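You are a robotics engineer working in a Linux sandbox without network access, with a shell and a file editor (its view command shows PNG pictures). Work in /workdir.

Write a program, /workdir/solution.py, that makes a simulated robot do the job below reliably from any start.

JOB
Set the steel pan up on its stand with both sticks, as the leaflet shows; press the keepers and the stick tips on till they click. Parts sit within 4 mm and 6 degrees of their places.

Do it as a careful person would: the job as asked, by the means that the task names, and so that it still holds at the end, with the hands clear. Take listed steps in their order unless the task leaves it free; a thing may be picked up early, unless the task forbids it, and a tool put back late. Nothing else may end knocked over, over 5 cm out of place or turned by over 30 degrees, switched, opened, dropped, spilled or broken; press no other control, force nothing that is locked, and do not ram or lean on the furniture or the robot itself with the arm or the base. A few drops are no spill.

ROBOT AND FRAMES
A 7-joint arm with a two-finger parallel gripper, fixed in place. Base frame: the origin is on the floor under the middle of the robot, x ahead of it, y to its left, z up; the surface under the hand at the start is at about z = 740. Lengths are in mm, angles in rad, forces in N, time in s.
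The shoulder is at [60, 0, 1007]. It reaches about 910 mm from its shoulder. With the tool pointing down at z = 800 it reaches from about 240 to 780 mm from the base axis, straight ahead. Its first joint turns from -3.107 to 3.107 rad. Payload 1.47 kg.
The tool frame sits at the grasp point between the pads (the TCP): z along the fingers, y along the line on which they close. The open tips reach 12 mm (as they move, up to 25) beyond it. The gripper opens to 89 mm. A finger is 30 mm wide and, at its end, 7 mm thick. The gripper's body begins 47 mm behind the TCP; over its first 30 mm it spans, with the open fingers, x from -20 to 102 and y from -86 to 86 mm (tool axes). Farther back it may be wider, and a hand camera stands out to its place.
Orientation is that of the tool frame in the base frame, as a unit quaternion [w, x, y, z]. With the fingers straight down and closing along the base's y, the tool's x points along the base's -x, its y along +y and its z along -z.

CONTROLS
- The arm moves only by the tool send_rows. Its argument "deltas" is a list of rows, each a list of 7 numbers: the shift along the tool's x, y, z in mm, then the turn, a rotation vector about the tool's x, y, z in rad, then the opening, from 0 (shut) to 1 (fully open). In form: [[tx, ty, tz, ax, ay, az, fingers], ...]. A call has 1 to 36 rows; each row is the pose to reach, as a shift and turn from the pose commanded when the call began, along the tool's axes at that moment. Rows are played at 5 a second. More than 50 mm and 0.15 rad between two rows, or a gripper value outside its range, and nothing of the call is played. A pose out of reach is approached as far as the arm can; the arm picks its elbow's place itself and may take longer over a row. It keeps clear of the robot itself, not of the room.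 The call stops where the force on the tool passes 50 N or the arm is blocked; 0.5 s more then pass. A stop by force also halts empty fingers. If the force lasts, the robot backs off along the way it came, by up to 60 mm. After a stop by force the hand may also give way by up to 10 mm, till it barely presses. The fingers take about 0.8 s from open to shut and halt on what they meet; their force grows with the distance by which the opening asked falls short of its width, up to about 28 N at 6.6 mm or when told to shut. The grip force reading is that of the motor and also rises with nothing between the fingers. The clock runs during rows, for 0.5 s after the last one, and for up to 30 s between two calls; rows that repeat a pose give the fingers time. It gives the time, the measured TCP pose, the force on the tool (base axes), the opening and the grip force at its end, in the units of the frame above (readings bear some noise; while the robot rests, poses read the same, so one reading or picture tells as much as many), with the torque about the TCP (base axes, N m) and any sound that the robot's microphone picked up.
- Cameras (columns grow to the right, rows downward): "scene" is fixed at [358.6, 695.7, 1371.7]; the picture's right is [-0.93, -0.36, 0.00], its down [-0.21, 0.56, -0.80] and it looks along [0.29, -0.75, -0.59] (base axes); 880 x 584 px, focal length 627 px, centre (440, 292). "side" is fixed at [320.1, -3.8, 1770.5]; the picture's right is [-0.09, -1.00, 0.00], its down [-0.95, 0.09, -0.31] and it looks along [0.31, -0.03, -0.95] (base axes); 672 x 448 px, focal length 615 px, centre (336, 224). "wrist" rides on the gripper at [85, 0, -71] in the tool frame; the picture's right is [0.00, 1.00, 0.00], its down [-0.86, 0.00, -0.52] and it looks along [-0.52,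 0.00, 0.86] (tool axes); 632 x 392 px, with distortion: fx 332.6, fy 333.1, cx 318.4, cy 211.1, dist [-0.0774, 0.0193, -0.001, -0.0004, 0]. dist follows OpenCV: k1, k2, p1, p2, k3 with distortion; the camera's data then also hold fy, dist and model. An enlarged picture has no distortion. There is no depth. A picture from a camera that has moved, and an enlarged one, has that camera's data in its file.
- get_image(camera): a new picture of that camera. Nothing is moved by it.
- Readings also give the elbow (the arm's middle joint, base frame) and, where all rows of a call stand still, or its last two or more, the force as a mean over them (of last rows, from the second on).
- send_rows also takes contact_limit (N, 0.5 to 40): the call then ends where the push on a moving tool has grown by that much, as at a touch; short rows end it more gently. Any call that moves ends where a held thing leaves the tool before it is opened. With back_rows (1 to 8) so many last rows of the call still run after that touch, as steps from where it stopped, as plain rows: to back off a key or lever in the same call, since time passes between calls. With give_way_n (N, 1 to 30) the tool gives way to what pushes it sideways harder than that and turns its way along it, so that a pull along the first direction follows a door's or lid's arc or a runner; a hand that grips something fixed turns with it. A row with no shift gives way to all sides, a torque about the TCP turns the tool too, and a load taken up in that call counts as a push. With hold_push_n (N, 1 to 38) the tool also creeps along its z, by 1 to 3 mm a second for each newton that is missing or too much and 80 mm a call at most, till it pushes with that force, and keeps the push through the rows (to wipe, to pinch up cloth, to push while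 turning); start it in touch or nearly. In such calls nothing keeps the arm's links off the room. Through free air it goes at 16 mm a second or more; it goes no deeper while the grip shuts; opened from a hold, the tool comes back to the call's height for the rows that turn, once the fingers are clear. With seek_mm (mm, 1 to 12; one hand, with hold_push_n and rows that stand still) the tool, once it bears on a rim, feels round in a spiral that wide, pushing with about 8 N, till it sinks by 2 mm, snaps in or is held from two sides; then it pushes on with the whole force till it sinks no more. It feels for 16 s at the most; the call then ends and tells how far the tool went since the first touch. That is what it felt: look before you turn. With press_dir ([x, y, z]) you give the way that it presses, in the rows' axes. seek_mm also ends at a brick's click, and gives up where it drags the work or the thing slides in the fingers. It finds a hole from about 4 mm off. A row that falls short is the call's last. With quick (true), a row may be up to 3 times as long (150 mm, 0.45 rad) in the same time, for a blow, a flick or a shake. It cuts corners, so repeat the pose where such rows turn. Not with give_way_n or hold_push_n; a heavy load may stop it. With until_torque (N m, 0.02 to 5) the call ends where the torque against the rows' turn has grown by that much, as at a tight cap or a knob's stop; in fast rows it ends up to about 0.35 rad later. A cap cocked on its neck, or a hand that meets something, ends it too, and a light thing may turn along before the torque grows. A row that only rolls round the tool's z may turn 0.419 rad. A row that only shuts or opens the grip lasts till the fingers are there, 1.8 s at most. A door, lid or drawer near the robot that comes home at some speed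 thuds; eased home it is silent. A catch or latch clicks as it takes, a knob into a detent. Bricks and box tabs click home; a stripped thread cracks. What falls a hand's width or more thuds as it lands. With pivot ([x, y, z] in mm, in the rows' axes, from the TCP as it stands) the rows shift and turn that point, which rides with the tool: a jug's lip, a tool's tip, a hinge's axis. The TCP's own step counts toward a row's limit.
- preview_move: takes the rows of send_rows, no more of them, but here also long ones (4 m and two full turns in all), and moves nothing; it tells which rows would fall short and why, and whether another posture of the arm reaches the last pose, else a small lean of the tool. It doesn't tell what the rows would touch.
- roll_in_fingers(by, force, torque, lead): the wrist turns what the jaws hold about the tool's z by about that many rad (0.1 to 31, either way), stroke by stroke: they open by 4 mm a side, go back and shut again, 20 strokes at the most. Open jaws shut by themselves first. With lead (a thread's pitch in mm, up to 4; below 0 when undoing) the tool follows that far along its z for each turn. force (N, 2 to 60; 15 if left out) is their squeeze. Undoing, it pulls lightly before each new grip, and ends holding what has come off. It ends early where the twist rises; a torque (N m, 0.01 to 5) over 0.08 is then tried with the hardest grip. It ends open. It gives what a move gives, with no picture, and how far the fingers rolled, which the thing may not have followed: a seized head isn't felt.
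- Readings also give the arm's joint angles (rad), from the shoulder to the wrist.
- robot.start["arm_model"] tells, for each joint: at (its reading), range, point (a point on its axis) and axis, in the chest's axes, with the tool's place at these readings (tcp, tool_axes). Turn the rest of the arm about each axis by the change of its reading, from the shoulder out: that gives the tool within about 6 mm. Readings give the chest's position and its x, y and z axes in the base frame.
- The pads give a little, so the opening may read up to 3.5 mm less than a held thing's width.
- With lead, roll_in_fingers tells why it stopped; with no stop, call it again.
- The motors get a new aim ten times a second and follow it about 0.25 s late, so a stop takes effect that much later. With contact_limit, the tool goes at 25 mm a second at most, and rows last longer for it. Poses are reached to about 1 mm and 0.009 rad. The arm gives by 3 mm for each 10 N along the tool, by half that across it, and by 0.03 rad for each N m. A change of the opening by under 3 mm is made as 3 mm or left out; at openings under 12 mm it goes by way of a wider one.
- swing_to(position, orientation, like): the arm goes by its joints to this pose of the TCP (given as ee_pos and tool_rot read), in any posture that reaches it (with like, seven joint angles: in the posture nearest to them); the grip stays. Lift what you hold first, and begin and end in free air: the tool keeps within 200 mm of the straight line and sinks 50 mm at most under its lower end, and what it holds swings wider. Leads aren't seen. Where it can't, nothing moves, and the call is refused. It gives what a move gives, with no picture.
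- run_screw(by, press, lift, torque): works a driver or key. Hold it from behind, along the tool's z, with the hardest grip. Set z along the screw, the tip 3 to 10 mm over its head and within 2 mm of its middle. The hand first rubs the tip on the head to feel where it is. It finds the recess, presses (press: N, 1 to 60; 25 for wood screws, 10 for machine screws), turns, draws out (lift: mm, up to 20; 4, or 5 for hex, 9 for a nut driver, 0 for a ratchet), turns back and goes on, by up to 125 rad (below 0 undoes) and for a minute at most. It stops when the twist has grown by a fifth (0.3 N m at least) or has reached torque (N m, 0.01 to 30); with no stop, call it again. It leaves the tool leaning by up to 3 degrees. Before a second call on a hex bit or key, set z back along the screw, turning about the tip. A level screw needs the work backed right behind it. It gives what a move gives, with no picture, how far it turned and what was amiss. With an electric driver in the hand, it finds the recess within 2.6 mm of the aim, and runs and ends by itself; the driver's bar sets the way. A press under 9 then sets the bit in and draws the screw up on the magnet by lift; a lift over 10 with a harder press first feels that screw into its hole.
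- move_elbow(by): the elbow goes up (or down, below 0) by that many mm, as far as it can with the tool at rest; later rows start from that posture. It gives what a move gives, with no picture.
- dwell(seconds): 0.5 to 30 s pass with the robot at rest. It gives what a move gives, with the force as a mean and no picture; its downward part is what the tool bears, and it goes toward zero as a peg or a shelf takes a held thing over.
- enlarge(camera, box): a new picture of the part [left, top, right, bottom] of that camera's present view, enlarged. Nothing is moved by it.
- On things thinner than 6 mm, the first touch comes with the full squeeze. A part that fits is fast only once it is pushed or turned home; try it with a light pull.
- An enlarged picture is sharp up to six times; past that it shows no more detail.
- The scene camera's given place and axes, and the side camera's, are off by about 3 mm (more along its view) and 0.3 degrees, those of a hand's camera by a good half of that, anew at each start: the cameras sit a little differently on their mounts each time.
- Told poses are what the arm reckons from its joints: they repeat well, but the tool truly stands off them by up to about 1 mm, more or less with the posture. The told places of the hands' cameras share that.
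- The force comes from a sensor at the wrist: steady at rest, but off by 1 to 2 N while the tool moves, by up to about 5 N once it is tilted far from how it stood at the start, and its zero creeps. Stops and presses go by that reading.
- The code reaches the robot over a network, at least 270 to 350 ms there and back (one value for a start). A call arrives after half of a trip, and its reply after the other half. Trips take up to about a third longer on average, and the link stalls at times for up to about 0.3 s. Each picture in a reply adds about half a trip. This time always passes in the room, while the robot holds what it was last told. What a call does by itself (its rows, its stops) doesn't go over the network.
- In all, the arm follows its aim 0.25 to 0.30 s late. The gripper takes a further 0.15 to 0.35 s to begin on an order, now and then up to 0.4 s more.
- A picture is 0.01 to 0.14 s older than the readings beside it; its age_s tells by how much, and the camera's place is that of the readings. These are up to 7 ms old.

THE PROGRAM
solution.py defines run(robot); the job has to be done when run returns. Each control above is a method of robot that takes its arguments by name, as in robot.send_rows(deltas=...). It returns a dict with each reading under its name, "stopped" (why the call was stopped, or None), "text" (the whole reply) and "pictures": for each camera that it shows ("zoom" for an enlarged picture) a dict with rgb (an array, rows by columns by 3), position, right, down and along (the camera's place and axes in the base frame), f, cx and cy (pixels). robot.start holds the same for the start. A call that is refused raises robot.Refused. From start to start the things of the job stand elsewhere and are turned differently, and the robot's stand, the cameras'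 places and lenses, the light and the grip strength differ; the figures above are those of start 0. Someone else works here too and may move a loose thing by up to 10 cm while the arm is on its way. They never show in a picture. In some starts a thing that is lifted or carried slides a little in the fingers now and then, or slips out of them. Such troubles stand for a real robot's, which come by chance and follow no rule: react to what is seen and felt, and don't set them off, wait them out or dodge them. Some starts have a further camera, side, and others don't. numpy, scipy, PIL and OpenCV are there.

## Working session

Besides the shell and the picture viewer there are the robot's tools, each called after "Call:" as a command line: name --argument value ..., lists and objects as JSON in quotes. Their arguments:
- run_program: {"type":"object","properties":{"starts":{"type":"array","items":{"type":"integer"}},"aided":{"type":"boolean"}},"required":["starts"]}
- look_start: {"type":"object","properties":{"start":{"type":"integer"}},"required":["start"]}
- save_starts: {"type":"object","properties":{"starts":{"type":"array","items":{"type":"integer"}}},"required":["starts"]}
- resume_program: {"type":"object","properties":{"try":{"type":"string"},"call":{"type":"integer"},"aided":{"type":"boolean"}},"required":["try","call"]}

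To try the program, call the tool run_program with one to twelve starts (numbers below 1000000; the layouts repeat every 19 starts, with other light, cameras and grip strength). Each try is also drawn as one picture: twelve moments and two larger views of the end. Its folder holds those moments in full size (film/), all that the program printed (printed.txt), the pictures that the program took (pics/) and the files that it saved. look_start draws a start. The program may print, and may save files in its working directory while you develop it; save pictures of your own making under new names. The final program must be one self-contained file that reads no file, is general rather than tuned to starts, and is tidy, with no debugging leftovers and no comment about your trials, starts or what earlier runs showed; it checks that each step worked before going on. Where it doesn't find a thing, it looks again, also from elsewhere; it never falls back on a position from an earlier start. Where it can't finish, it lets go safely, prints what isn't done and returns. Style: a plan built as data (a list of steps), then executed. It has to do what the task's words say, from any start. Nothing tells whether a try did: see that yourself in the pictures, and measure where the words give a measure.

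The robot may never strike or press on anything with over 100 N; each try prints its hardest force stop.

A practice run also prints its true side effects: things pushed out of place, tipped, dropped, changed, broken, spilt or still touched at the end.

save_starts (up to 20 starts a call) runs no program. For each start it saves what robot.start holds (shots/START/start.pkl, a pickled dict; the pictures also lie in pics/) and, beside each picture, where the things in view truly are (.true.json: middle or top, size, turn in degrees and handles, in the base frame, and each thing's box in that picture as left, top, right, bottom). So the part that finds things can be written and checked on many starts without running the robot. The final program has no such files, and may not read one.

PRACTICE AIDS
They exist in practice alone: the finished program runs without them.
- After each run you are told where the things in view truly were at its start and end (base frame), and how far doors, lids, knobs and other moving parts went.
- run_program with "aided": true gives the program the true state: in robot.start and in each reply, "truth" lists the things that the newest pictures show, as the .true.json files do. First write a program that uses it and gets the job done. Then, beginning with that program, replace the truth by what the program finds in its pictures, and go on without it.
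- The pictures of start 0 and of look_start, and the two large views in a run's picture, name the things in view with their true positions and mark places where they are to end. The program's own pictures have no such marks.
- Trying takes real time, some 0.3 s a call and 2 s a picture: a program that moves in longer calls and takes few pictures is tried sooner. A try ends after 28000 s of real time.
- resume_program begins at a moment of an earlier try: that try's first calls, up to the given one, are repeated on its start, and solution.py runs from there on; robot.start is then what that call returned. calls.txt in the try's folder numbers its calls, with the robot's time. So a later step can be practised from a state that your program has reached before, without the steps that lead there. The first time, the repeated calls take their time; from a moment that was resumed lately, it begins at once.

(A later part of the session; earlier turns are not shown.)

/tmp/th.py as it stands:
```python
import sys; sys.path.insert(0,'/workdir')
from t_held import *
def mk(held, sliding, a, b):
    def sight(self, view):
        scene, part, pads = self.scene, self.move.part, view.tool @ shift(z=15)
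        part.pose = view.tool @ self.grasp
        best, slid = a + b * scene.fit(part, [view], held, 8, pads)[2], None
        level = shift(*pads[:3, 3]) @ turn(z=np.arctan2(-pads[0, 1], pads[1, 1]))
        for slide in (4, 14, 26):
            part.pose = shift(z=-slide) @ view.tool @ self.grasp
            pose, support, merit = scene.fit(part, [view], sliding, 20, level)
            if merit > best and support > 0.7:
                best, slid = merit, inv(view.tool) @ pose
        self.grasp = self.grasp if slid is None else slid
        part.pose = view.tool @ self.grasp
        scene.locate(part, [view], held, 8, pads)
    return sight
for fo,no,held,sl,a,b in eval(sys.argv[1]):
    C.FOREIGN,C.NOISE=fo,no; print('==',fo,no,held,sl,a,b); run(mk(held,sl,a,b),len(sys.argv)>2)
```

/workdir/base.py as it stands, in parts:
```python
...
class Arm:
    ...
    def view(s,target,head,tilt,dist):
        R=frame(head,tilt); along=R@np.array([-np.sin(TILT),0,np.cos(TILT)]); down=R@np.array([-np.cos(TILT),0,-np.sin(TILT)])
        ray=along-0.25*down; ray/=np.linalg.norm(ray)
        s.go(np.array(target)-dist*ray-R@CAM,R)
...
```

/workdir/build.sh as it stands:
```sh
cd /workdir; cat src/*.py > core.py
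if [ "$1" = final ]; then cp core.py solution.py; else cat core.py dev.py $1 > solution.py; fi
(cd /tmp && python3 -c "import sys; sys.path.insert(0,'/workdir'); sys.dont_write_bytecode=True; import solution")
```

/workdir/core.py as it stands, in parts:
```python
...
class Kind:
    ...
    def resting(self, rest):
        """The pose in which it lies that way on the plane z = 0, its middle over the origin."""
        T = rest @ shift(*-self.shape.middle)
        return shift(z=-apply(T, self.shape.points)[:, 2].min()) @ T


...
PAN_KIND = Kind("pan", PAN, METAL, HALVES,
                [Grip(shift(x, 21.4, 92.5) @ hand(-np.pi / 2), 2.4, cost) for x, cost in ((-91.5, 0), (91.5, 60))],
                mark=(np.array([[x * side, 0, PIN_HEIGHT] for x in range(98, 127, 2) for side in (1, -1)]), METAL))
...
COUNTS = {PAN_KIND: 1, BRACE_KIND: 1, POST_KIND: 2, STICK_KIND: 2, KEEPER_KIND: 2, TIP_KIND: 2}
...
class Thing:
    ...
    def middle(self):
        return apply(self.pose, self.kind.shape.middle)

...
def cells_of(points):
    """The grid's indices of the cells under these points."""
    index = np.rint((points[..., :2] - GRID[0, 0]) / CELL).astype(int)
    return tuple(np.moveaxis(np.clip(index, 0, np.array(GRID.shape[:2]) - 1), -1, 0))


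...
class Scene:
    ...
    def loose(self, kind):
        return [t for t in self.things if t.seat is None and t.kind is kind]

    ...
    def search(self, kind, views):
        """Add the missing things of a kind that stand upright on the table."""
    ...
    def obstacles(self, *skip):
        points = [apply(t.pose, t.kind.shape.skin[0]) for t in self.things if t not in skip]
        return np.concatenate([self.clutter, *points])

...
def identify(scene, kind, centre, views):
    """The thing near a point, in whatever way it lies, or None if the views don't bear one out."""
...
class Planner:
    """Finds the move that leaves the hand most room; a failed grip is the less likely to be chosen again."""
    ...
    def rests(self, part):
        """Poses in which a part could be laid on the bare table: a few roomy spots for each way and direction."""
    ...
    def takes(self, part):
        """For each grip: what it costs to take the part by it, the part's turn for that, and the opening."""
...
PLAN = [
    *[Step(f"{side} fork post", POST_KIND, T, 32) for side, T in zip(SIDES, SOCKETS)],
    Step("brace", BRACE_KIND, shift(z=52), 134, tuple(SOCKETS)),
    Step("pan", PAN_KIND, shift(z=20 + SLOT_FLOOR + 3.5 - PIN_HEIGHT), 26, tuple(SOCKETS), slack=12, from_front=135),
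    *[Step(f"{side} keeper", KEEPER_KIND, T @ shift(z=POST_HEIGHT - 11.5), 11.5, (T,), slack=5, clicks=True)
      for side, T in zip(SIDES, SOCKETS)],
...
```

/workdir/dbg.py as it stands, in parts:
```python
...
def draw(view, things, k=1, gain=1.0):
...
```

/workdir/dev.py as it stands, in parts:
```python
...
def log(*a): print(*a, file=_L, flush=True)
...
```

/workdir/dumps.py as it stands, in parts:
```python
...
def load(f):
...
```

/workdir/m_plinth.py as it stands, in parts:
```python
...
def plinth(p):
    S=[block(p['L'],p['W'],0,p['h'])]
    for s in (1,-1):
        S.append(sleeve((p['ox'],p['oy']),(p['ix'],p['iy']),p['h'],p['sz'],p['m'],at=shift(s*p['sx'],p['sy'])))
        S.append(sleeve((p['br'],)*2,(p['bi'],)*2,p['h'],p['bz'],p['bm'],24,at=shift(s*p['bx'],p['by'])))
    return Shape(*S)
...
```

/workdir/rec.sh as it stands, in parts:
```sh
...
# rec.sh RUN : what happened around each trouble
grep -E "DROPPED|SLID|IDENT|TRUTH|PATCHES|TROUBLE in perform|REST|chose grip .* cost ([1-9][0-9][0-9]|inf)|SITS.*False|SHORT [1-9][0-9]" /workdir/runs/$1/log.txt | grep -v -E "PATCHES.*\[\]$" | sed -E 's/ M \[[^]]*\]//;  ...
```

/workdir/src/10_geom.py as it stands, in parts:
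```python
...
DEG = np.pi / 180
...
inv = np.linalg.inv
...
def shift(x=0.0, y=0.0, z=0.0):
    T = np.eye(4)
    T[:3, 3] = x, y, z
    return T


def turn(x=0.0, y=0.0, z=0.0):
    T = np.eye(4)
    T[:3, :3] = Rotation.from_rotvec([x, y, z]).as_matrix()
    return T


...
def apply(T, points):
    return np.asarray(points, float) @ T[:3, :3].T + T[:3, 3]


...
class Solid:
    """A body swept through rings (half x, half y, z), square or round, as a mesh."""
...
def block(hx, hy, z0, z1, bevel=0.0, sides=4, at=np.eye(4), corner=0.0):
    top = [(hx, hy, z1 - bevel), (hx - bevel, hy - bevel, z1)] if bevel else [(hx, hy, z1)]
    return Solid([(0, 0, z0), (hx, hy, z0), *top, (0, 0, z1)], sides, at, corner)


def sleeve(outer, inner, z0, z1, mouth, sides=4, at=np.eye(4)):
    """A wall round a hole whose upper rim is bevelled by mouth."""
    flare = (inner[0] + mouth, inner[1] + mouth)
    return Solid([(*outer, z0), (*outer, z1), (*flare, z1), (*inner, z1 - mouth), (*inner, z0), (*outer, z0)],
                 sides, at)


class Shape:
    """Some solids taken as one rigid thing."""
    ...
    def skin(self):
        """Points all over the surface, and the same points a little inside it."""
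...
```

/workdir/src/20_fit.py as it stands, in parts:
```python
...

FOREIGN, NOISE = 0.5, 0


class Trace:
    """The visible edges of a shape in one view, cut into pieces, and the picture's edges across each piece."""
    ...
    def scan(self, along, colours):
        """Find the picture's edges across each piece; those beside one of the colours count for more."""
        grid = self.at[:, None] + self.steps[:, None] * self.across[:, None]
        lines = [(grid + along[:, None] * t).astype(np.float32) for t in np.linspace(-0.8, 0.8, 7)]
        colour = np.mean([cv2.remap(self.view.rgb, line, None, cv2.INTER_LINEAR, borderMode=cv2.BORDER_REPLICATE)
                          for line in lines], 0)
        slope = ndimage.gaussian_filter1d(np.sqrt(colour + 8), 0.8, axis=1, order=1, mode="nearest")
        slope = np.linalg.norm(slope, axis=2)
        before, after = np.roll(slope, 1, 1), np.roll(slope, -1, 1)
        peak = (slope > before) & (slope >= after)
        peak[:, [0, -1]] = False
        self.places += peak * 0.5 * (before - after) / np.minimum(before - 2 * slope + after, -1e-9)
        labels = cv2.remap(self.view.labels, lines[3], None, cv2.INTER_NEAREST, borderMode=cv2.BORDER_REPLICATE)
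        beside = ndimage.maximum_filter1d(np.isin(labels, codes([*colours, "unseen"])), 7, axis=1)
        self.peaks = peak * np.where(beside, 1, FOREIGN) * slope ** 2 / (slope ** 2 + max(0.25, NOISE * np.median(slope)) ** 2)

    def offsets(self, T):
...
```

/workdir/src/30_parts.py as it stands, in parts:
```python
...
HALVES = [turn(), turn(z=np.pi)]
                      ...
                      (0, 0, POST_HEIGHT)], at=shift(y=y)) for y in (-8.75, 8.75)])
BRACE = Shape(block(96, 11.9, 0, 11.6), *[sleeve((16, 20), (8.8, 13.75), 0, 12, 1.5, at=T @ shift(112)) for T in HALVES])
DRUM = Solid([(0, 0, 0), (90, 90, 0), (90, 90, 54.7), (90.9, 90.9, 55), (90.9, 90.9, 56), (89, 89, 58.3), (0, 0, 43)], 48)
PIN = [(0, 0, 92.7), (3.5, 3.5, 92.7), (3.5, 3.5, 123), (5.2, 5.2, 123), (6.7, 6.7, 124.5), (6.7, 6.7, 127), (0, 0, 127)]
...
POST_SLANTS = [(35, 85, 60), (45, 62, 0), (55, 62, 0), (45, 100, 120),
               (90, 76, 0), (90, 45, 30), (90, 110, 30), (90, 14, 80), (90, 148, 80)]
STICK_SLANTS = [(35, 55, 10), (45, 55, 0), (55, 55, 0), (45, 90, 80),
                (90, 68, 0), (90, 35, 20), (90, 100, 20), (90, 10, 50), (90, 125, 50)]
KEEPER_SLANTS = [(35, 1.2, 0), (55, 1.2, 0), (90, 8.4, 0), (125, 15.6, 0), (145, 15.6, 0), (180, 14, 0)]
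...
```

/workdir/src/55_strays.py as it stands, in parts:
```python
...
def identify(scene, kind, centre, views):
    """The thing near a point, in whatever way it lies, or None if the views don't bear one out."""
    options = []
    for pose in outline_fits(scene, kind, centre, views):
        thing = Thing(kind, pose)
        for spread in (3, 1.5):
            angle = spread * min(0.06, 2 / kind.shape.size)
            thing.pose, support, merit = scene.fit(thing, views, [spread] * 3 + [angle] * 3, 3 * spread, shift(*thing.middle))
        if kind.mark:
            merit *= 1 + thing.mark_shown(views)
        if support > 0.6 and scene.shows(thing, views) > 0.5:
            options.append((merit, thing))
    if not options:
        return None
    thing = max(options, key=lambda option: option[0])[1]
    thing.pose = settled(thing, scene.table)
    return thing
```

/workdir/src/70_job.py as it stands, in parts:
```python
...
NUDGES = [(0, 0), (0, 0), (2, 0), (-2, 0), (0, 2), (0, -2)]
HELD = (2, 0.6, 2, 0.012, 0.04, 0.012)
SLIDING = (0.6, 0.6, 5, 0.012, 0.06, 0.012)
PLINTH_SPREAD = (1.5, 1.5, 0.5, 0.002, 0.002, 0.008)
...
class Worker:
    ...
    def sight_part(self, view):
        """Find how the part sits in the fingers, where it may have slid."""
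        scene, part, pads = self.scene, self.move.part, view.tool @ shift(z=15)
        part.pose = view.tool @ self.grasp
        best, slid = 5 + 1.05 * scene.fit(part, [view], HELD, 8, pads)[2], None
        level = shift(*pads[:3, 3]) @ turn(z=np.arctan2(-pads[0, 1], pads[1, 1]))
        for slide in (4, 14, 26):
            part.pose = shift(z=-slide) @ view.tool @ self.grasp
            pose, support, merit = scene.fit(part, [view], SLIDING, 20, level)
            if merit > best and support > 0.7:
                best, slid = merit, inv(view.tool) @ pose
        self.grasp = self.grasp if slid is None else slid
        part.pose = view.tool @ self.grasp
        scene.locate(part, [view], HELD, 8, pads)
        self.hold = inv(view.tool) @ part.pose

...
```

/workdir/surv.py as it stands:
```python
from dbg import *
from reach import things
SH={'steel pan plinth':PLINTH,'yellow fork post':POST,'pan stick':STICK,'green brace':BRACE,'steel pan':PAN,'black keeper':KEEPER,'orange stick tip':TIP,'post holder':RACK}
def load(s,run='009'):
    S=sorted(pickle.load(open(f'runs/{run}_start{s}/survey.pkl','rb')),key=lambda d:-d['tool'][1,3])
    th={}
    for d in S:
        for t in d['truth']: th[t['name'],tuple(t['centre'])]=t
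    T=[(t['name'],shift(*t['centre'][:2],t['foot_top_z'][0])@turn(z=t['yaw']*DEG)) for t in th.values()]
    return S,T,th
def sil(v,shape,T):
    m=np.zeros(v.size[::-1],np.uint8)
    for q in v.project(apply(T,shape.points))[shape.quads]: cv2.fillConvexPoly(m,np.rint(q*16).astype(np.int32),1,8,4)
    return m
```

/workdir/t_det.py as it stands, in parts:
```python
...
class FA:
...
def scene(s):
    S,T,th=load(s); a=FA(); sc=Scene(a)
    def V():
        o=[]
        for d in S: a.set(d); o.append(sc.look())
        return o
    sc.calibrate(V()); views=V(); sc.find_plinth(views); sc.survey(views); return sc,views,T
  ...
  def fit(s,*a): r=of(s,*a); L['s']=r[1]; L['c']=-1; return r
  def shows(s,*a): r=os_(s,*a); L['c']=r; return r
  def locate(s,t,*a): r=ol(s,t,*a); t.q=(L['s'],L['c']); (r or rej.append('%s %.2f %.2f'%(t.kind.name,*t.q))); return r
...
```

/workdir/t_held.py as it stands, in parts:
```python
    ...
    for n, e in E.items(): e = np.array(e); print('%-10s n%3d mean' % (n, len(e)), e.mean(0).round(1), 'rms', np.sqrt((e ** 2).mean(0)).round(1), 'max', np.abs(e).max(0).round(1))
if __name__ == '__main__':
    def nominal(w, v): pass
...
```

View /tmp/a.png

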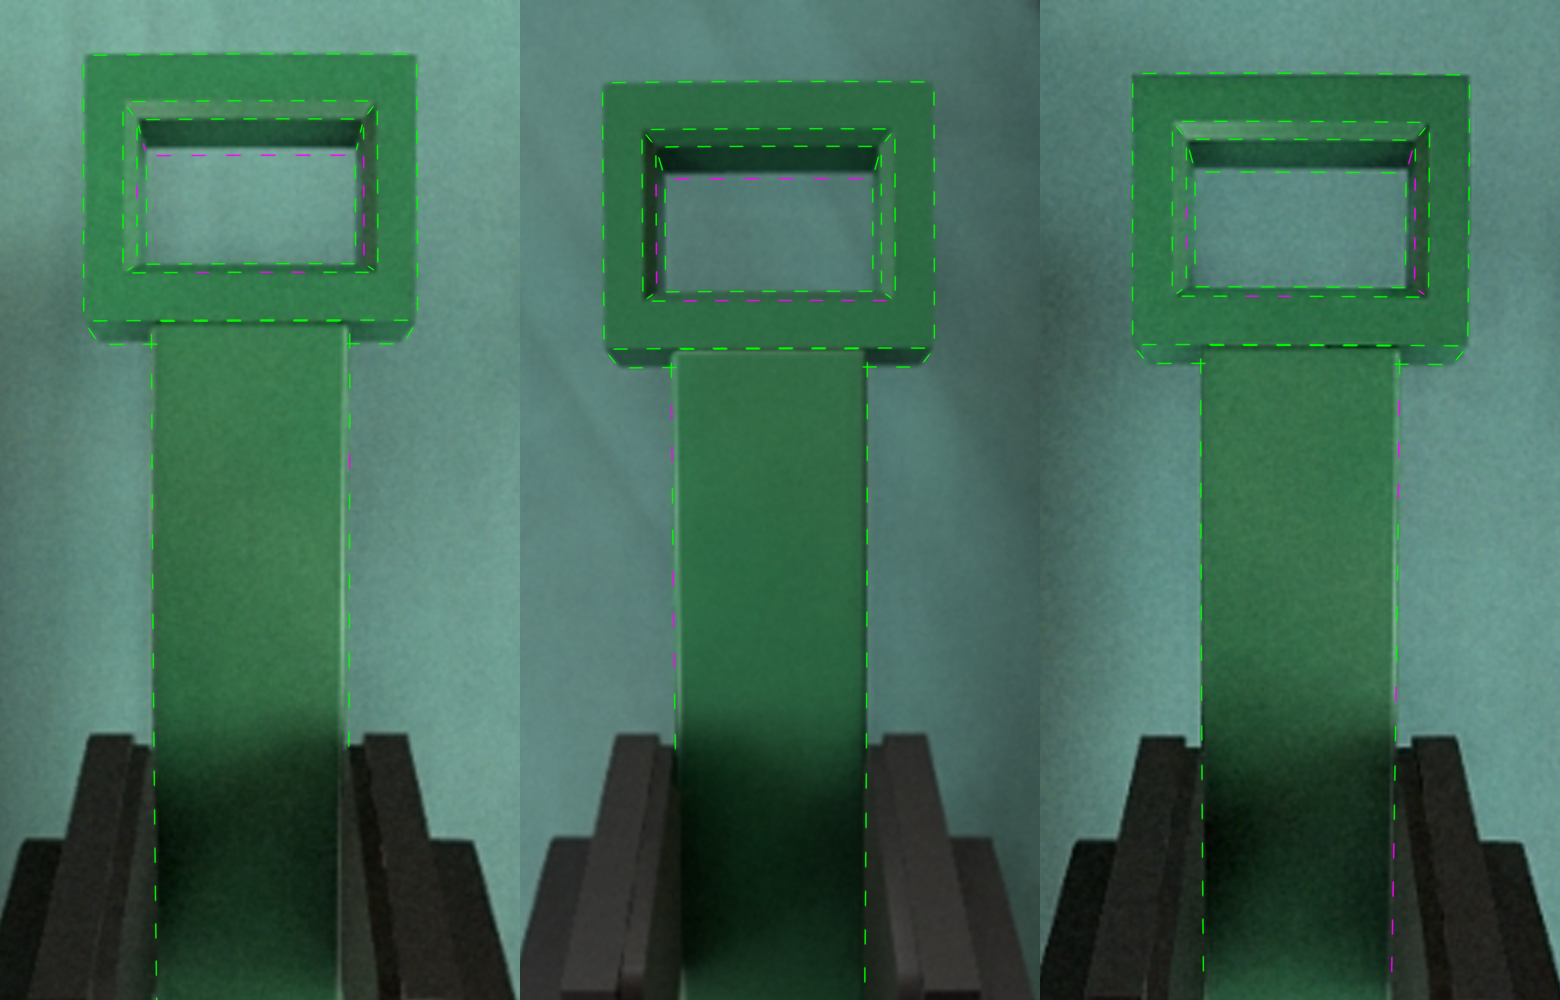

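```bash
cd /workdir; python3 - <<'E'
def sub(f,a,b):
    s=open(f).read(); assert s.count(a)==1,(f,a,s.count(a)); open(f,'w').write(s.replace(a,b))
sub('src/30_parts.py','''BRACE = Shape(block(96, 11.9, 0, 11.6), *[sleeve((16, 20), (8.8, 13.75), 0, 12, 1.5, at=T @ shift(112)) for T in HALVES])
''','''EYE = [(16, 20, 0), (16, 20, 12), (10.3, 15.3, 12), (8.8, 13.75, 10.4), (8.8, 13.75, 1.6), (10.3, 15.3, 0), (16, 20, 0)]
BRACE = Shape(block(96, 11.65, 0, 11.6), *[Solid(EYE, at=T @ shift(112)) for T in HALVES])
''')
E
bash build.sh; (python3 /tmp/th.py "[(.5,3,(1,.6,1,.012,.04,.012),SLIDING,5,1.2),(.5,4,(1,.6,1,.012,.04,.012),SLIDING,5,1.2)]" v > /tmp/o1 &  python3 /tmp/th.py "[(.3,3,(1,.6,1,.012,.04,.012),SLIDING,5,1.2),(.5,3,(1.3,.6,.7,.012,.03,.012),SLIDING,5,1.2)]" > /tmp/o2; wait); cat /tmp/o1 | awk '/^==/{n++} n==1 || !/moved/' ; cat /tmp/o2
```

```text
== 0.5 3 (1, 0.6, 1, 0.012, 0.04, 0.012) (0.6, 0.6, 5, 0.012, 0.06, 0.012) 5 1.2
036_start14/held045 keeper moved [ 0.2 -1.   1. ] 0 err [ 0.1  1.  -1.3  2.6]
036_start14/held046 keeper moved [ 1.1 -0.5 -0.2] 0 err [-0.6 -0.3 -0.7  2.6]
036_start14/held047 keeper moved [0.5 0.4 0.4] 3 err [-0.2 -0.8 -1.2 -2.6]
036_start14/held048 keeper moved [ 0.8  0.1 -0.3] 3 err [-0.5 -0.  -0.3 -2.9]
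036_start17/held008 fork post moved [  4.1   0.3 -23.4] 1 err [-3.   0.6  2.3 -0.6]
036_start17/held009 fork post moved [  4.7   0.3 -23.4] 1 err [-3.6  0.6  2.1 -0.7]
036_start17/held025 fork post moved [-2.4  0.7  0.5] 1 err [ 2.6  0.1 -0.7 -0.9]
036_start17/held027 fork post moved [-2.7  1.2  1.1] 1 err [ 2.8 -0.7 -0.9 -0.7]
036_start17/held032 fork post moved [ 1.8 -2.3  0.1] 0 err [-2.   2.3 -0.3  0.4]
036_start17/held033 fork post moved [ 2.  -1.3 -0.7] 0 err [-2.9  1.5  0.2  0.4]
036_start17/held081 keeper moved [-0.7 -0.3 -0. ] 0 err [ 1.3  0.2 -1.1  2.8]
036_start17/held083 keeper moved [ 0.1 -0.5 -0.2] 0 err [ 0.8  0.3 -0.1  3.3]
036_start2/held048 keeper moved [-0.4 -0.   0.1] 0 err [ 0.4 -0.5 -1.4  2.6]
036_start6/held027 fork post moved [ 5.  -0.  -2.1] 1 err [-2.8  0.2  1.6 -0.5]
036_start6/held067 keeper moved [ 1.  -0.4  0.1] 3 err [-0.5  0.2 -0.5 -2.7]
fork post  n 51 mean [-0.8  0.3  0.1  0.1] rms [1.6 0.7 1.1 0.4] max [3.6 2.3 2.6 1. ]
brace      n 17 mean [-0.6  0.2 -0.7  0.3] rms [1.  0.6 1.1 0.6] max [2.2 1.1 2.3 1.2]
pan        n 25 mean [-0.5  0.  -0.4 -0.2] rms [0.9 0.5 0.8 0.4] max [1.4 1.1 1.9 0.7]
keeper     n 27 mean [ 0.1 -0.  -1.2  0.6] rms [1.  0.5 1.4 2.1] max [2.  1.1 2.9 3.3]
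stick      n 22 mean [-0.3  0.1 -0.2  0.4] rms [0.8 0.5 0.7 0.7] max [1.6 1.  1.2 1.3]
stick tip  n 16 mean [-0.6 -0.1 -0.5  0.2] rms [0.8 0.5 0.6 0.6] max [1.9 0.8 1.4 1.3]
== 0.5 4 (1, 0.6, 1, 0.012, 0.04, 0.012) (0.6, 0.6, 5, 0.012, 0.06, 0.012) 5 1.2
fork post  n 51 mean [-0.8  0.3 -0.1  0.1] rms [1.5 0.7 1.  0.4] max [2.8 2.3 3.1 0.9]
brace      n 17 mean [-0.6  0.2 -0.6  0.3] rms [1.  0.6 1.1 0.6] max [2.2 1.1 2.1 1.2]
pan        n 25 mean [-0.5  0.  -0.6 -0.1] rms [0.8 0.5 0.8 0.4] max [1.4 1.1 1.9 0.6]
keeper     n 27 mean [ 0.1 -0.  -1.2  0.6] rms [1.  0.5 1.4 2.1] max [2.  1.1 2.9 3.3]
stick      n 22 mean [-0.4  0.1 -0.2  0.3] rms [0.8 0.5 1.3 0.7] max [1.6 1.  4.6 1.3]
stick tip  n 16 mean [-0.6 -0.1 -0.6  0.3] rms [0.7 0.5 0.7 0.6] max [1.9 0.8 1.4 1.2]
== 0.3 3 (1, 0.6, 1, 0.012, 0.04, 0.012) (0.6, 0.6, 5, 0.012, 0.06, 0.012) 5 1.2
fork post  n 51 mean [-0.8  0.3  0.   0.1] rms [1.5 0.7 1.1 0.4] max [2.9 2.3 2.6 1. ]
brace      n 17 mean [-0.6  0.2 -0.7  0.3] rms [1.  0.6 1.1 0.6] max [2.2 1.1 2.3 1.2]
pan        n 25 mean [-0.5  0.  -0.4 -0.2] rms [0.9 0.5 0.7 0.4] max [1.4 1.1 1.9 0.7]
keeper     n 27 mean [ 0.1 -0.1 -1.2  0.6] rms [1.  0.5 1.4 2.1] max [2.  1.1 2.9 3.3]
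stick      n 22 mean [-0.4  0.1 -0.   0.3] rms [0.8 0.5 0.9 0.7] max [1.6 1.  2.  1.3]
stick tip  n 16 mean [-0.4 -0.2 -0.7  0.7] rms [0.7 0.5 1.  1.1] max [1.9 0.8 2.  3.1]
== 0.5 3 (1.3, 0.6, 0.7, 0.012, 0.03, 0.012) (0.6, 0.6, 5, 0.012, 0.06, 0.012) 5 1.2
fork post  n 51 mean [-0.9  0.3  0.2  0.1] rms [1.6 0.7 1.1 0.4] max [3.7 2.3 2.7 1. ]
brace      n 17 mean [-0.6  0.2 -0.2  0.4] rms [1.  0.6 1.  0.8] max [2.1 1.4 2.1 1.7]
pan        n 25 mean [-0.5  0.  -0.5 -0.1] rms [0.8 0.5 0.8 0.4] max [1.5 1.1 2.  0.7]
keeper     n 27 mean [ 0.3 -0.1 -1.3  0.4] rms [1.1 0.5 1.6 1.9] max [2.7 1.  3.5 3.1]
stick      n 22 mean [-0.3  0.1 -0.6  0.2] rms [0.8 0.5 1.1 0.5] max [1.3 1.  2.8 0.9]
stick tip  n 16 mean [-0.6 -0.2 -0.5  0.3] rms [0.8 0.5 0.8 0.9] max [2.  0.8 1.9 2.6]
```

```bash
cd /workdir; python3 - <<'E'
def sub(f,a,b):
    s=open(f).read(); assert s.count(a)==1,(f,a,s.count(a)); open(f,'w').write(s.replace(a,b))
f='src/20_fit.py'
sub(f,"FOREIGN, NOISE = 0.5, 0\n\n\n","")
sub(f,'''        self.peaks = peak * np.where(beside, 1, FOREIGN) * slope ** 2 / (slope ** 2 + max(0.25, NOISE * np.median(slope)) ** 2)
''','''        grain = max(0.25, 3 * np.median(slope))
        self.peaks = peak * np.where(beside, 1, 0.45) * slope ** 2 / (slope ** 2 + grain ** 2)
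''')
f='src/70_job.py'
sub(f,'''        part.pose = view.tool @ self.grasp
        best, slid = 5 + 1.05 * scene.fit(part, [view], HELD, 8, pads)[2], None
''','''        held = (1, 0.6, 1, 0.012, np.clip(part.kind.shape.size / 4000, 0.015, 0.04), 0.012)
        part.pose = view.tool @ self.grasp
        best, slid = 5 + 1.2 * scene.fit(part, [view], held, 8, pads)[2], None
''')
sub(f,"scene.locate(part, [view], HELD, 8, pads)","scene.locate(part, [view], held, 8, pads)")
sub(f,"HELD = (2, 0.6, 2, 0.012, 0.04, 0.012)\n","")
E
bash build.sh; cat > t_ident.py <<'E'
"""identify() on all recorded inspections, against the logged truth"""
from dumps import *
import glob, re
from multiprocessing import Pool
def one(f):
    s, vs, k, c = load(f); L = open(f[:f.rindex('/')] + '/log.txt').read().split('\n')
    i = next(i for i, l in enumerate(L) if l.startswith('  IDENT [%d,' % vs[0].n) or l.startswith('  IDENT [%d]' % vs[0].n)); tr = next((eval(l[8:]) for l in L[i:i + 2] if l.startswith('  TRUTH [')), None)
    t = identify(s, k, c, vs); near = tr and min(tr, key=lambda x: np.linalg.norm(x[0] - c))
    if near and np.linalg.norm(near[0] - c) > 30 + k.shape.size / 2: near = 'none'
    if not t: return '%s %s None truth %s' % (f[5:-4], k.name[-5:], near), near and near != 'none'
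    _, sup, m = s.fit(t, vs, [.3] * 3 + [.003] * 3, 2); tilt = np.arccos(t.pose[2, 2].clip(-1, 1)) / DEG
    bad = near == 'none' or near and (np.linalg.norm(t.middle - near[0]) > 3 or abs(tilt - near[1]) > 5)
    return '%s %s %s t%.0f sup %.2f/%.0f col %.2f truth %s' % (f[5:-4], k.name[-5:], t.middle.round(), tilt, sup, m, s.shows(t, vs), near), bad or sup < .85
if __name__ == '__main__':
    fs = sorted(sum([glob.glob('runs/%s/ident*.pkl' % p) for p in sys.argv[1:]], [])); R = Pool(2).map(one, fs)
    for r, bad in R: bad and print(r.replace('  ', ' '))
    print(len(R), 'dumps,', sum('None t' in r for r, _ in R), 'none')
E
(python3 t_held.py | tail -6; python3 t_det.py 20 22 24 26 27 28 | sed -E 's/ [0-9.]+\/-?[0-9]+\(([0-9.]+) [0-9.]+\)/ \1/g' ; python3 t_ident.py '02[2-9]*' '03*') 2>&1
```

```text
fork post  n 51 mean [-0.8  0.3  0.1  0.1] rms [1.5 0.7 1.1 0.4] max [3.6 2.3 2.6 1. ]
brace      n 17 mean [-0.6  0.2 -0.7  0.3] rms [1.  0.6 1.1 0.6] max [2.2 1.1 2.3 1.2]
pan        n 25 mean [-0.5  0.  -0.4 -0.2] rms [0.9 0.5 0.8 0.4] max [1.4 1.1 1.9 0.7]
keeper     n 27 mean [ 0.2 -0.1 -1.4 -0. ] rms [1.  0.5 1.5 0.9] max [1.9 1.1 2.9 2. ]
stick      n 22 mean [-0.3  0.1 -0.3  0.3] rms [0.8 0.5 0.8 0.6] max [1.5 1.  1.2 1.2]
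stick tip  n 16 mean [-0.4 -0.2 -0.7  0.4] rms [0.7 0.5 1.  0.9] max [1.9 0.9 2.  2.3]
20 11 6.8s z740.0 1413 rack 0.59 post 0.78 post 0.61 tick 0.84 tick 0.66 pan 0.85 race 0.64 eper 1.00 eper 1.00  tip 1.00  tip 1.00 REJ ['plinth 0.50 -1.00', 'plinth 0.44 -1.00', 'plinth 0.39 -1.00', 'plinth 0.32 -1.00', 'brace 0.49 -1.00']
22 12 6.3s z740.0 755 inth 0.71 rack 0.63 post 0.72 post 0.76 tick 0.91 tick 0.93 pan 0.89 race 0.75 eper 1.00 eper 1.00  tip 0.98  tip 1.00 REJ []
24 12 6.4s z740.0 950 inth 0.68 rack 0.59 post 0.66 post 0.93 tick 0.97 tick 0.90 pan 0.90 race 0.65 eper 1.00 eper 1.00  tip 1.00  tip 0.96 REJ []
26 11 6.2s z740.0 1027 inth 0.65 rack 0.62 post 0.77 post 0.73 tick 0.75 tick 0.74 pan 0.92 race 0.66 eper 1.00 eper 1.00  tip 1.00 REJ ['stick tip 0.45 -1.00']
27 5 5.6s z740.0 1525 pan 0.77 eper 1.00 eper 1.00  tip 0.97  tip 1.00 REJ ['plinth 0.52 -1.00', 'plinth 0.37 -1.00', 'plinth 0.37 -1.00', 'plinth 0.33 -1.00', 'rack 0.53 -1.00', 'rack 0.44 -1.00', 'rack 0.46 -1.00', 'rack 0.31 -1.00', 'brace 0.49 -1.00', 'brace 0.47 -1.00', 'brace 0.43 -1.00']
28 12 5.7s z740.0 948 inth 0.63 rack 0.64 post 0.77 post 0.85 tick 0.94 tick 0.95 pan 0.83 race 0.71 eper 1.00 eper 1.00  tip 1.00  tip 1.00 REJ []
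022_start2/ident016 post [625. 190. 754.] t94 sup 0.80/164 col 0.93 truth None
024_start2/ident004 post [625. 190. 754.] t94 sup 0.79/158 col 0.93 truth ([626.0, 191.0, 754.0], 86)
033_start3/ident129 stick [573. 181. 745.] t90 sup 0.63/31 col 0.97 truth ([573.0, 182.0, 745.0], 90)
033_start3/ident141 stick [445. 85. 745.] t90 sup 0.65/42 col 0.93 truth ([445.0, 86.0, 745.0], 90)
033_start4/ident077 stick None truth ([514.0, 154.0, 745.0], 90)
033_start5/ident053 stick [ 557. -248. 745.] t90 sup 0.82/85 col 0.86 truth ([557.0, -249.0, 745.0], 90)
034_start33/ident067 k tip [ 553. -166. 771.] t180 sup 0.82/12 col 0.87 truth None
034_start37/ident021 brace [ 712. -125. 747.] t1 sup 0.77/241 col 0.98 truth None
036_start17/ident053 pan [ 704. -433. 791.] t0 sup 0.83/431 col 0.97 truth None
55 dumps, 10 none
```

```bash
cd /workdir; python3 - <<'E'
def sub(f,a,b):
    s=open(f).read(); assert s.count(a)==1,(f,a,s.count(a)); open(f,'w').write(s.replace(a,b))
f='src/20_fit.py'
sub(f,'''        grain = max(0.25, 3 * np.median(slope))
        self.peaks = peak * np.where(beside, 1, 0.45) * slope ** 2 / (slope ** 2 + grain ** 2)
''','''        self.peaks = peak * np.where(beside, 1, 0.45) * slope ** 2 / (slope ** 2 + 0.25 ** 2)
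''')
E
bash build.sh; (python3 t_held.py | tail -6 & python3 t_det.py 20 21 22 23 24 25 26 27 28 29 30 31| sed -E 's/ [0-9.]+\/-?[0-9]+\(([0-9.]+) [0-9.]+\)/ \1/g' > /tmp/o1; wait; cat /tmp/o1; python3 t_ident.py '02[2-9]*' '03*') 2>&1
```

```text
fork post  n 51 mean [-0.8  0.3  0.2  0.1] rms [1.6 0.7 1.  0.4] max [3.6 2.3 2.2 1. ]
brace      n 17 mean [-0.6  0.2 -0.7  0.3] rms [1.  0.6 1.1 0.6] max [2.2 1.1 2.3 1.2]
pan        n 25 mean [-0.6  0.  -0.3 -0.1] rms [0.8 0.5 0.7 0.4] max [1.4 1.1 1.7 0.7]
keeper     n 27 mean [ 0.2 -0.1 -1.4 -0. ] rms [1.  0.5 1.5 0.9] max [1.9 1.1 2.9 2. ]
stick      n 22 mean [-0.3  0.1 -0.   0.3] rms [0.7 0.5 0.9 0.6] max [1.5 1.  2.1 1.2]
stick tip  n 16 mean [-0.6 -0.1 -0.4  0. ] rms [0.8 0.5 0.6 0.3] max [1.9 0.7 1.4 0.7]
20 12 9.2s z740.0 1077 inth 0.87 rack 0.83 post 0.90 post 0.82 tick 0.96 tick 0.91 pan 0.97 race 0.95 eper 1.00 eper 1.00  tip 1.00  tip 1.00 REJ []
21 12 9.5s z740.0 851 inth 0.86 rack 0.77 post 0.80 post 0.90 tick 1.00 tick 1.00 pan 0.97 race 0.93 eper 1.00 eper 1.00  tip 1.00  tip 1.00 REJ []
22 12 9.2s z740.0 755 inth 0.91 rack 0.84 post 0.81 post 0.89 tick 1.00 tick 1.00 pan 0.98 race 0.97 eper 1.00 eper 1.00  tip 0.98  tip 1.00 REJ []
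23 12 10.2s z740.0 888 inth 0.83 rack 0.80 post 0.83 post 0.89 tick 1.00 tick 1.00 pan 0.99 race 0.93 eper 1.00 eper 1.00  tip 1.00  tip 1.00 REJ []
24 12 9.1s z740.0 954 inth 0.88 rack 0.77 post 0.73 post 0.95 tick 0.99 tick 0.95 pan 0.98 race 0.92 eper 1.00 eper 1.00  tip 1.00  tip 1.00 REJ []
25 12 6.0s z740.0 703 inth 0.88 rack 0.82 post 0.86 post 0.84 tick 1.00 tick 1.00 pan 0.96 race 0.95 eper 1.00 eper 1.00  tip 1.00  tip 1.00 REJ []
26 12 5.9s z740.0 1028 inth 0.90 rack 0.81 post 0.90 post 0.77 tick 0.81 tick 0.84 pan 0.98 race 0.96 eper 1.00 eper 1.00  tip 0.62  tip 1.00 REJ []
27 12 6.0s z740.0 1002 inth 0.80 rack 0.79 post 0.80 post 0.84 tick 0.87 tick 0.93 pan 0.97 race 0.82 eper 1.00 eper 1.00  tip 0.97  tip 1.00 REJ []
28 12 6.1s z740.0 949 inth 0.89 rack 0.81 post 0.81 post 0.95 tick 1.00 tick 1.00 pan 0.99 race 0.95 eper 1.00 eper 1.00  tip 1.00  tip 1.00 REJ []
29 12 5.9s z740.0 1003 inth 0.93 rack 0.84 post 0.84 post 0.95 tick 1.00 tick 1.00 pan 1.00 race 0.97 eper 1.00 eper 1.00  tip 0.90  tip 1.00 REJ []
30 12 6.0s z740.0 1079 inth 0.82 rack 0.80 post 0.74 post 0.90 tick 0.96 tick 1.00 pan 0.96 race 0.95 eper 1.00 eper 1.00  tip 1.00  tip 1.00 REJ []
31 12 6.7s z740.0 929 inth 0.90 rack 0.81 post 0.82 post 0.91 tick 1.00 tick 1.00 pan 0.96 race 0.96 eper 1.00 eper 1.00  tip 1.00  tip 1.00 REJ []
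022_start2/ident016 post [625. 190. 754.] t94 sup 0.81/171 col 0.93 truth None
024_start2/ident004 post [625. 190. 754.] t94 sup 0.81/168 col 0.93 truth ([626.0, 191.0, 754.0], 86)
55 dumps, 9 none
```

```bash
cd /workdir; sed -i 's/if support > 0.6 and scene.shows(thing, views) > 0.5:/if support > 0.7 and scene.shows(thing, views) > 0.5:/' src/55_strays.py; python3 - <<'E'
import glob,re,numpy as np
for f in sorted(glob.glob('runs/01[6-9]_*/log.txt')+glob.glob('runs/0[23]*/log.txt')):
    L=[l for l in open(f) if not l.startswith('  err')]; t0=None; ph=''
    for i,l in enumerate(L):
        if re.match(r'[A-Z_]+ ',l) and not l.startswith('STATE'): ph=l.split(' cpu')[0]
        m=re.match(r'  mv (\d+)s \[([^]]*)\].* w (\S+) (\S+)',l)
        if not m: continue
        p=np.array(m[2].split(','),float)
        if ph.startswith('PICK') and float(m[4])>1.5 and t0 is None: t0=int(m[1]); p0=p
        if float(m[4])<1 and float(m[3])>5 and 'left the tool' not in l: t0=None
        if 'left the tool' in l and t0 and 'DROPPED' not in ''.join(L[i:i+2]) and not ph.startswith('PICK') :
            rt=next((x for x in L[i-1:i-4:-1] if 'route' in x),'')
            print(f[5:-8],ph,'t+%d'%(int(m[1])-t0),'from',p0.round(),'at',p.round(),re.search(r'row \d+',l)[0],rt.split('], [')[-1].strip()[:16]); t0=None
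E
```

```text
016_start3 INSERT pan  t+4 from [ 582. -294.  830.] at [ 553. -277.  960.] row 5 552, -115, 954]]
016_start3 INSERT right stick tip  t+4 from [ 328. -221.  768.] at [ 431. -194.  876.] row 6 527, -169, 941]]
020_start14 INSERT right fork post  t+5 from [706. 332. 905.] at [618. 137. 983.] row 11 573, -139, 962]]
020_start6 INSERT right fork post  t+7 from [708. 355. 906.] at [632. -89. 963.] row 20 629, -140, 964]]
021_start14 INSERT left stick tip t+6 from [525. 225. 768.] at [533. 189. 941.] row 11 548, 124, 941]] 
021_start17 INSERT brace t+4 from [773. -69. 770.] at [741. -71. 884.] row 4 635, -76, 974]] 
024_start2 INSERT left fork post t+4 from [478. 400. 769.] at [500. 271. 871.] row 7 553, 99, 954]] g
024_start2 INSERT left fork post t+6 from [469. 399. 767.] at [475. 247. 880.] row 10 570, 79, 957]] g
024_start2 SET_DOWN  t+83 from [495. 244. 768.] at [494. 246. 912.] row 15 496, 244, 811]] 
036_start17 INSERT right fork post t+11 from [725. 311. 906.] at [650.  24. 987.] row 16 633, -163, 986]]
```

```bash
cd /workdir; cat > t_mc.py <<'E'
"""how often a part dropped near its carry can be taken"""
import sys; sys.dont_write_bytecode = True
from t_det import *
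from scipy.spatial import cKDTree
from multiprocessing import Pool
import pickle, os
def cases(s, n, seed=0):
    sc, views, T = scene(s); rng = np.random.default_rng(s + seed); out = []
    for step in PLAN:
        part = sc.loose(step.kind)[0]; home = sc.plinth.pose @ step.seat; a = part.middle; k = step.kind
        if k is not PAN_KIND:
            pts = sc.obstacles(part); tree = cKDTree(pts); pl = sc.plinth.pose; got = 0
            while got < n:
                xy = (a + (home[:3, 3] - a) * rng.random())[:2] + rng.normal(size=2) * 60
                pose = shift(*xy, sc.table) @ turn(z=rng.random() * 6.3) @ k.resting(k.rests[rng.integers(len(k.rests))])
                loc = apply(inv(pl) @ pose, k.shape.middle)
                if abs(loc[0]) < 164 and abs(loc[1]) < 57: pose = shift(z=19.5) @ pose
                P = apply(pose, k.shape.skin[0]); P = P[P[:, 2] > P[:, 2].min() + 5]
                if tree.query(P)[0].min() < 3.5 or not sc.ground[cells_of(P)].all(): continue
                if any(((q > s_.low + 1) & (q < s_.high - 1)).all(1).any() for t in sc.things if t is not part for s_ in t.kind.shape.solids[:1] for q in [apply(inv(t.pose), P)]): continue
                got += 1; part.pose = pose; yield sc, step, part, loc
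        part.pose, part.seat = home, step.seat
def one(s):
    R = []
    for sc, step, part, loc in cases(s, int(sys.argv[1])):
        c = min(t[0] for t in Planner(sc).takes(part)); R.append((s, step.kind.name, part.middle, loc, part.pose[2, :3], c))
    return R
if __name__ == '__main__':
    t0 = time.time(); R = sum(Pool(2).map(one, range(20, 32)), [])
    for k in COUNTS:
        r = [x for x in R if x[1] == k.name]; bad = [x for x in r if not np.isfinite(x[5])]
        if r: print(k.name, len(bad), '/', len(r), ' '.join('r%.0f(%.0f,%.0f,%.0f)' % (np.linalg.norm(x[2][:2]), *x[3]) for x in bad[:14]))
    print(time.time() - t0)
E
bash build.sh; python3 t_mc.py 6
```

```text
brace 3 / 72 r600(56,16,8) r585(58,1,8) r804(104,194,7)
fork post 7 / 144 r840(-153,273,15) r748(-320,152,14) r846(-282,224,10) r681(-82,80,15) r849(-335,190,14) r833(-435,168,14) r811(-406,154,14)
stick 35 / 144 r595(-18,21,7) r684(2,108,7) r544(-51,-26,7) r527(23,-57,7) r519(-14,-48,6) r574(13,2,6) r603(12,17,7) r594(-17,5,7) r605(-43,13,7) r656(-100,56,6) r673(-12,90,6) r584(24,5,6) r609(-39,22,6) r591(-55,-11,7)
keeper 42 / 144 r495(-10,-82,11) r607(-8,31,13) r522(-39,-43,9) r519(-116,-94,14) r543(7,-43,13) r697(-14,110,18) r633(-149,15,11) r622(-64,30,9) r565(-107,-41,9) r559(-5,-24,9) r578(-83,-24,10) r646(-159,41,13) r669(70,42,11) r682(-319,81,19)
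stick tip 41 / 144 r567(-4,-10,12) r564(-8,-12,12) r548(-15,-27,13) r573(-41,9,11) r596(8,26,11) r528(36,-56,11) r570(183,-29,11) r444(146,-150,11) r547(-166,-84,12) r500(-54,-93,12) r463(-34,-126,11) r612(-64,20,11) r525(-119,-87,11) r629(-81,34,12)
82.81895995140076
```

```bash
cd /workdir; python3 - <<'E'
s=open('t_mc.py').read()
s=s.replace("""                if abs(loc[0]) < 164""","""                if PLAN.index(step) > 3 and np.hypot(*loc[:2]) < 80: continue
                if abs(loc[0]) < 164""")
s=s.replace("""R.append((s, step.kind.name, part.middle, loc, part.pose[2, :3], c))""","""R.append((s, step.kind.name, part.middle, loc, part.pose[2, :3], c, None if np.isfinite(c) else draw(sc, part)))""")
s=s.replace("def one(s):","""def draw(sc, part):
    im = np.full((200, 200, 3), 255, np.uint8); P = sc.obstacles(part); P = P[np.argsort(P[:, 2])]
    def px(p): return (100 - (p[:, 1::-1] - part.middle[1::-1]) * 0.8).astype(int)
    for q, z in zip(px(P), P[:, 2]): cv2.circle(im, tuple(map(int, q)), 2, [int(np.clip(200 - (z - 740) * 1.1, 0, 255))] * 3, -1)
    for q in px(apply(part.pose, part.kind.shape.skin[0])): cv2.circle(im, tuple(map(int, q)), 1, (0, 0, 255), -1)
    cv2.circle(im, tuple(map(int, px(part.pose[None, :3, 3])[0])), 3, (255, 0, 0), -1)
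    cv2.putText(im, '%s r%.0f z%.0f %s' % (part.kind.name[-4:], np.linalg.norm(part.middle[:2]), part.middle[2] - 740, 'UFE'[[2, 0, 1].index(np.abs(part.pose[2, :3]).argmax())]), (2, 12), 0, .45, (0, 128, 0)); im[0] = im[:, 0] = 0
    return im
def one(s):""")
s=s.replace("""len(r), ' '.join('r%.0f(%.0f,%.0f,%.0f)' % (np.linalg.norm(x[2][:2]), *x[3]) for x in bad[:14]))""","len(r))")
s=s.replace("    print(time.time() - t0)","""    print(time.time() - t0); ims = [x[6] for k in COUNTS for x in R if x[1] == k.name and x[6] is not None][:63]; ims += [ims[0] * 0] * (-len(ims) % 9)
    cv2.imwrite('/tmp/a.png', np.vstack([np.hstack(ims[i:i + 9]) for i in range(0, len(ims), 9)]))""")
open('t_mc.py','w').write(s)
def sub(f,a,b):
    s=open(f).read(); assert s.count(a)==1,(f,a,s.count(a)); open(f,'w').write(s.replace(a,b))
f='src/30_parts.py'
sub(f,"(90, 14, 80), (90, 148, 80)]","(90, 14, 80), (90, 148, 80), (130, 104, 120), (130, 50, 160)]")
sub(f,"(90, 10, 50), (90, 125, 50)]","(90, 10, 50), (90, 125, 50), (130, 90, 80), (130, 40, 100)]")
E
bash build.sh; python3 t_mc.py 6
```

```text
brace 3 / 72
fork post 4 / 144
stick 9 / 144
keeper 27 / 144
stick tip 24 / 144
87.36564779281616
```

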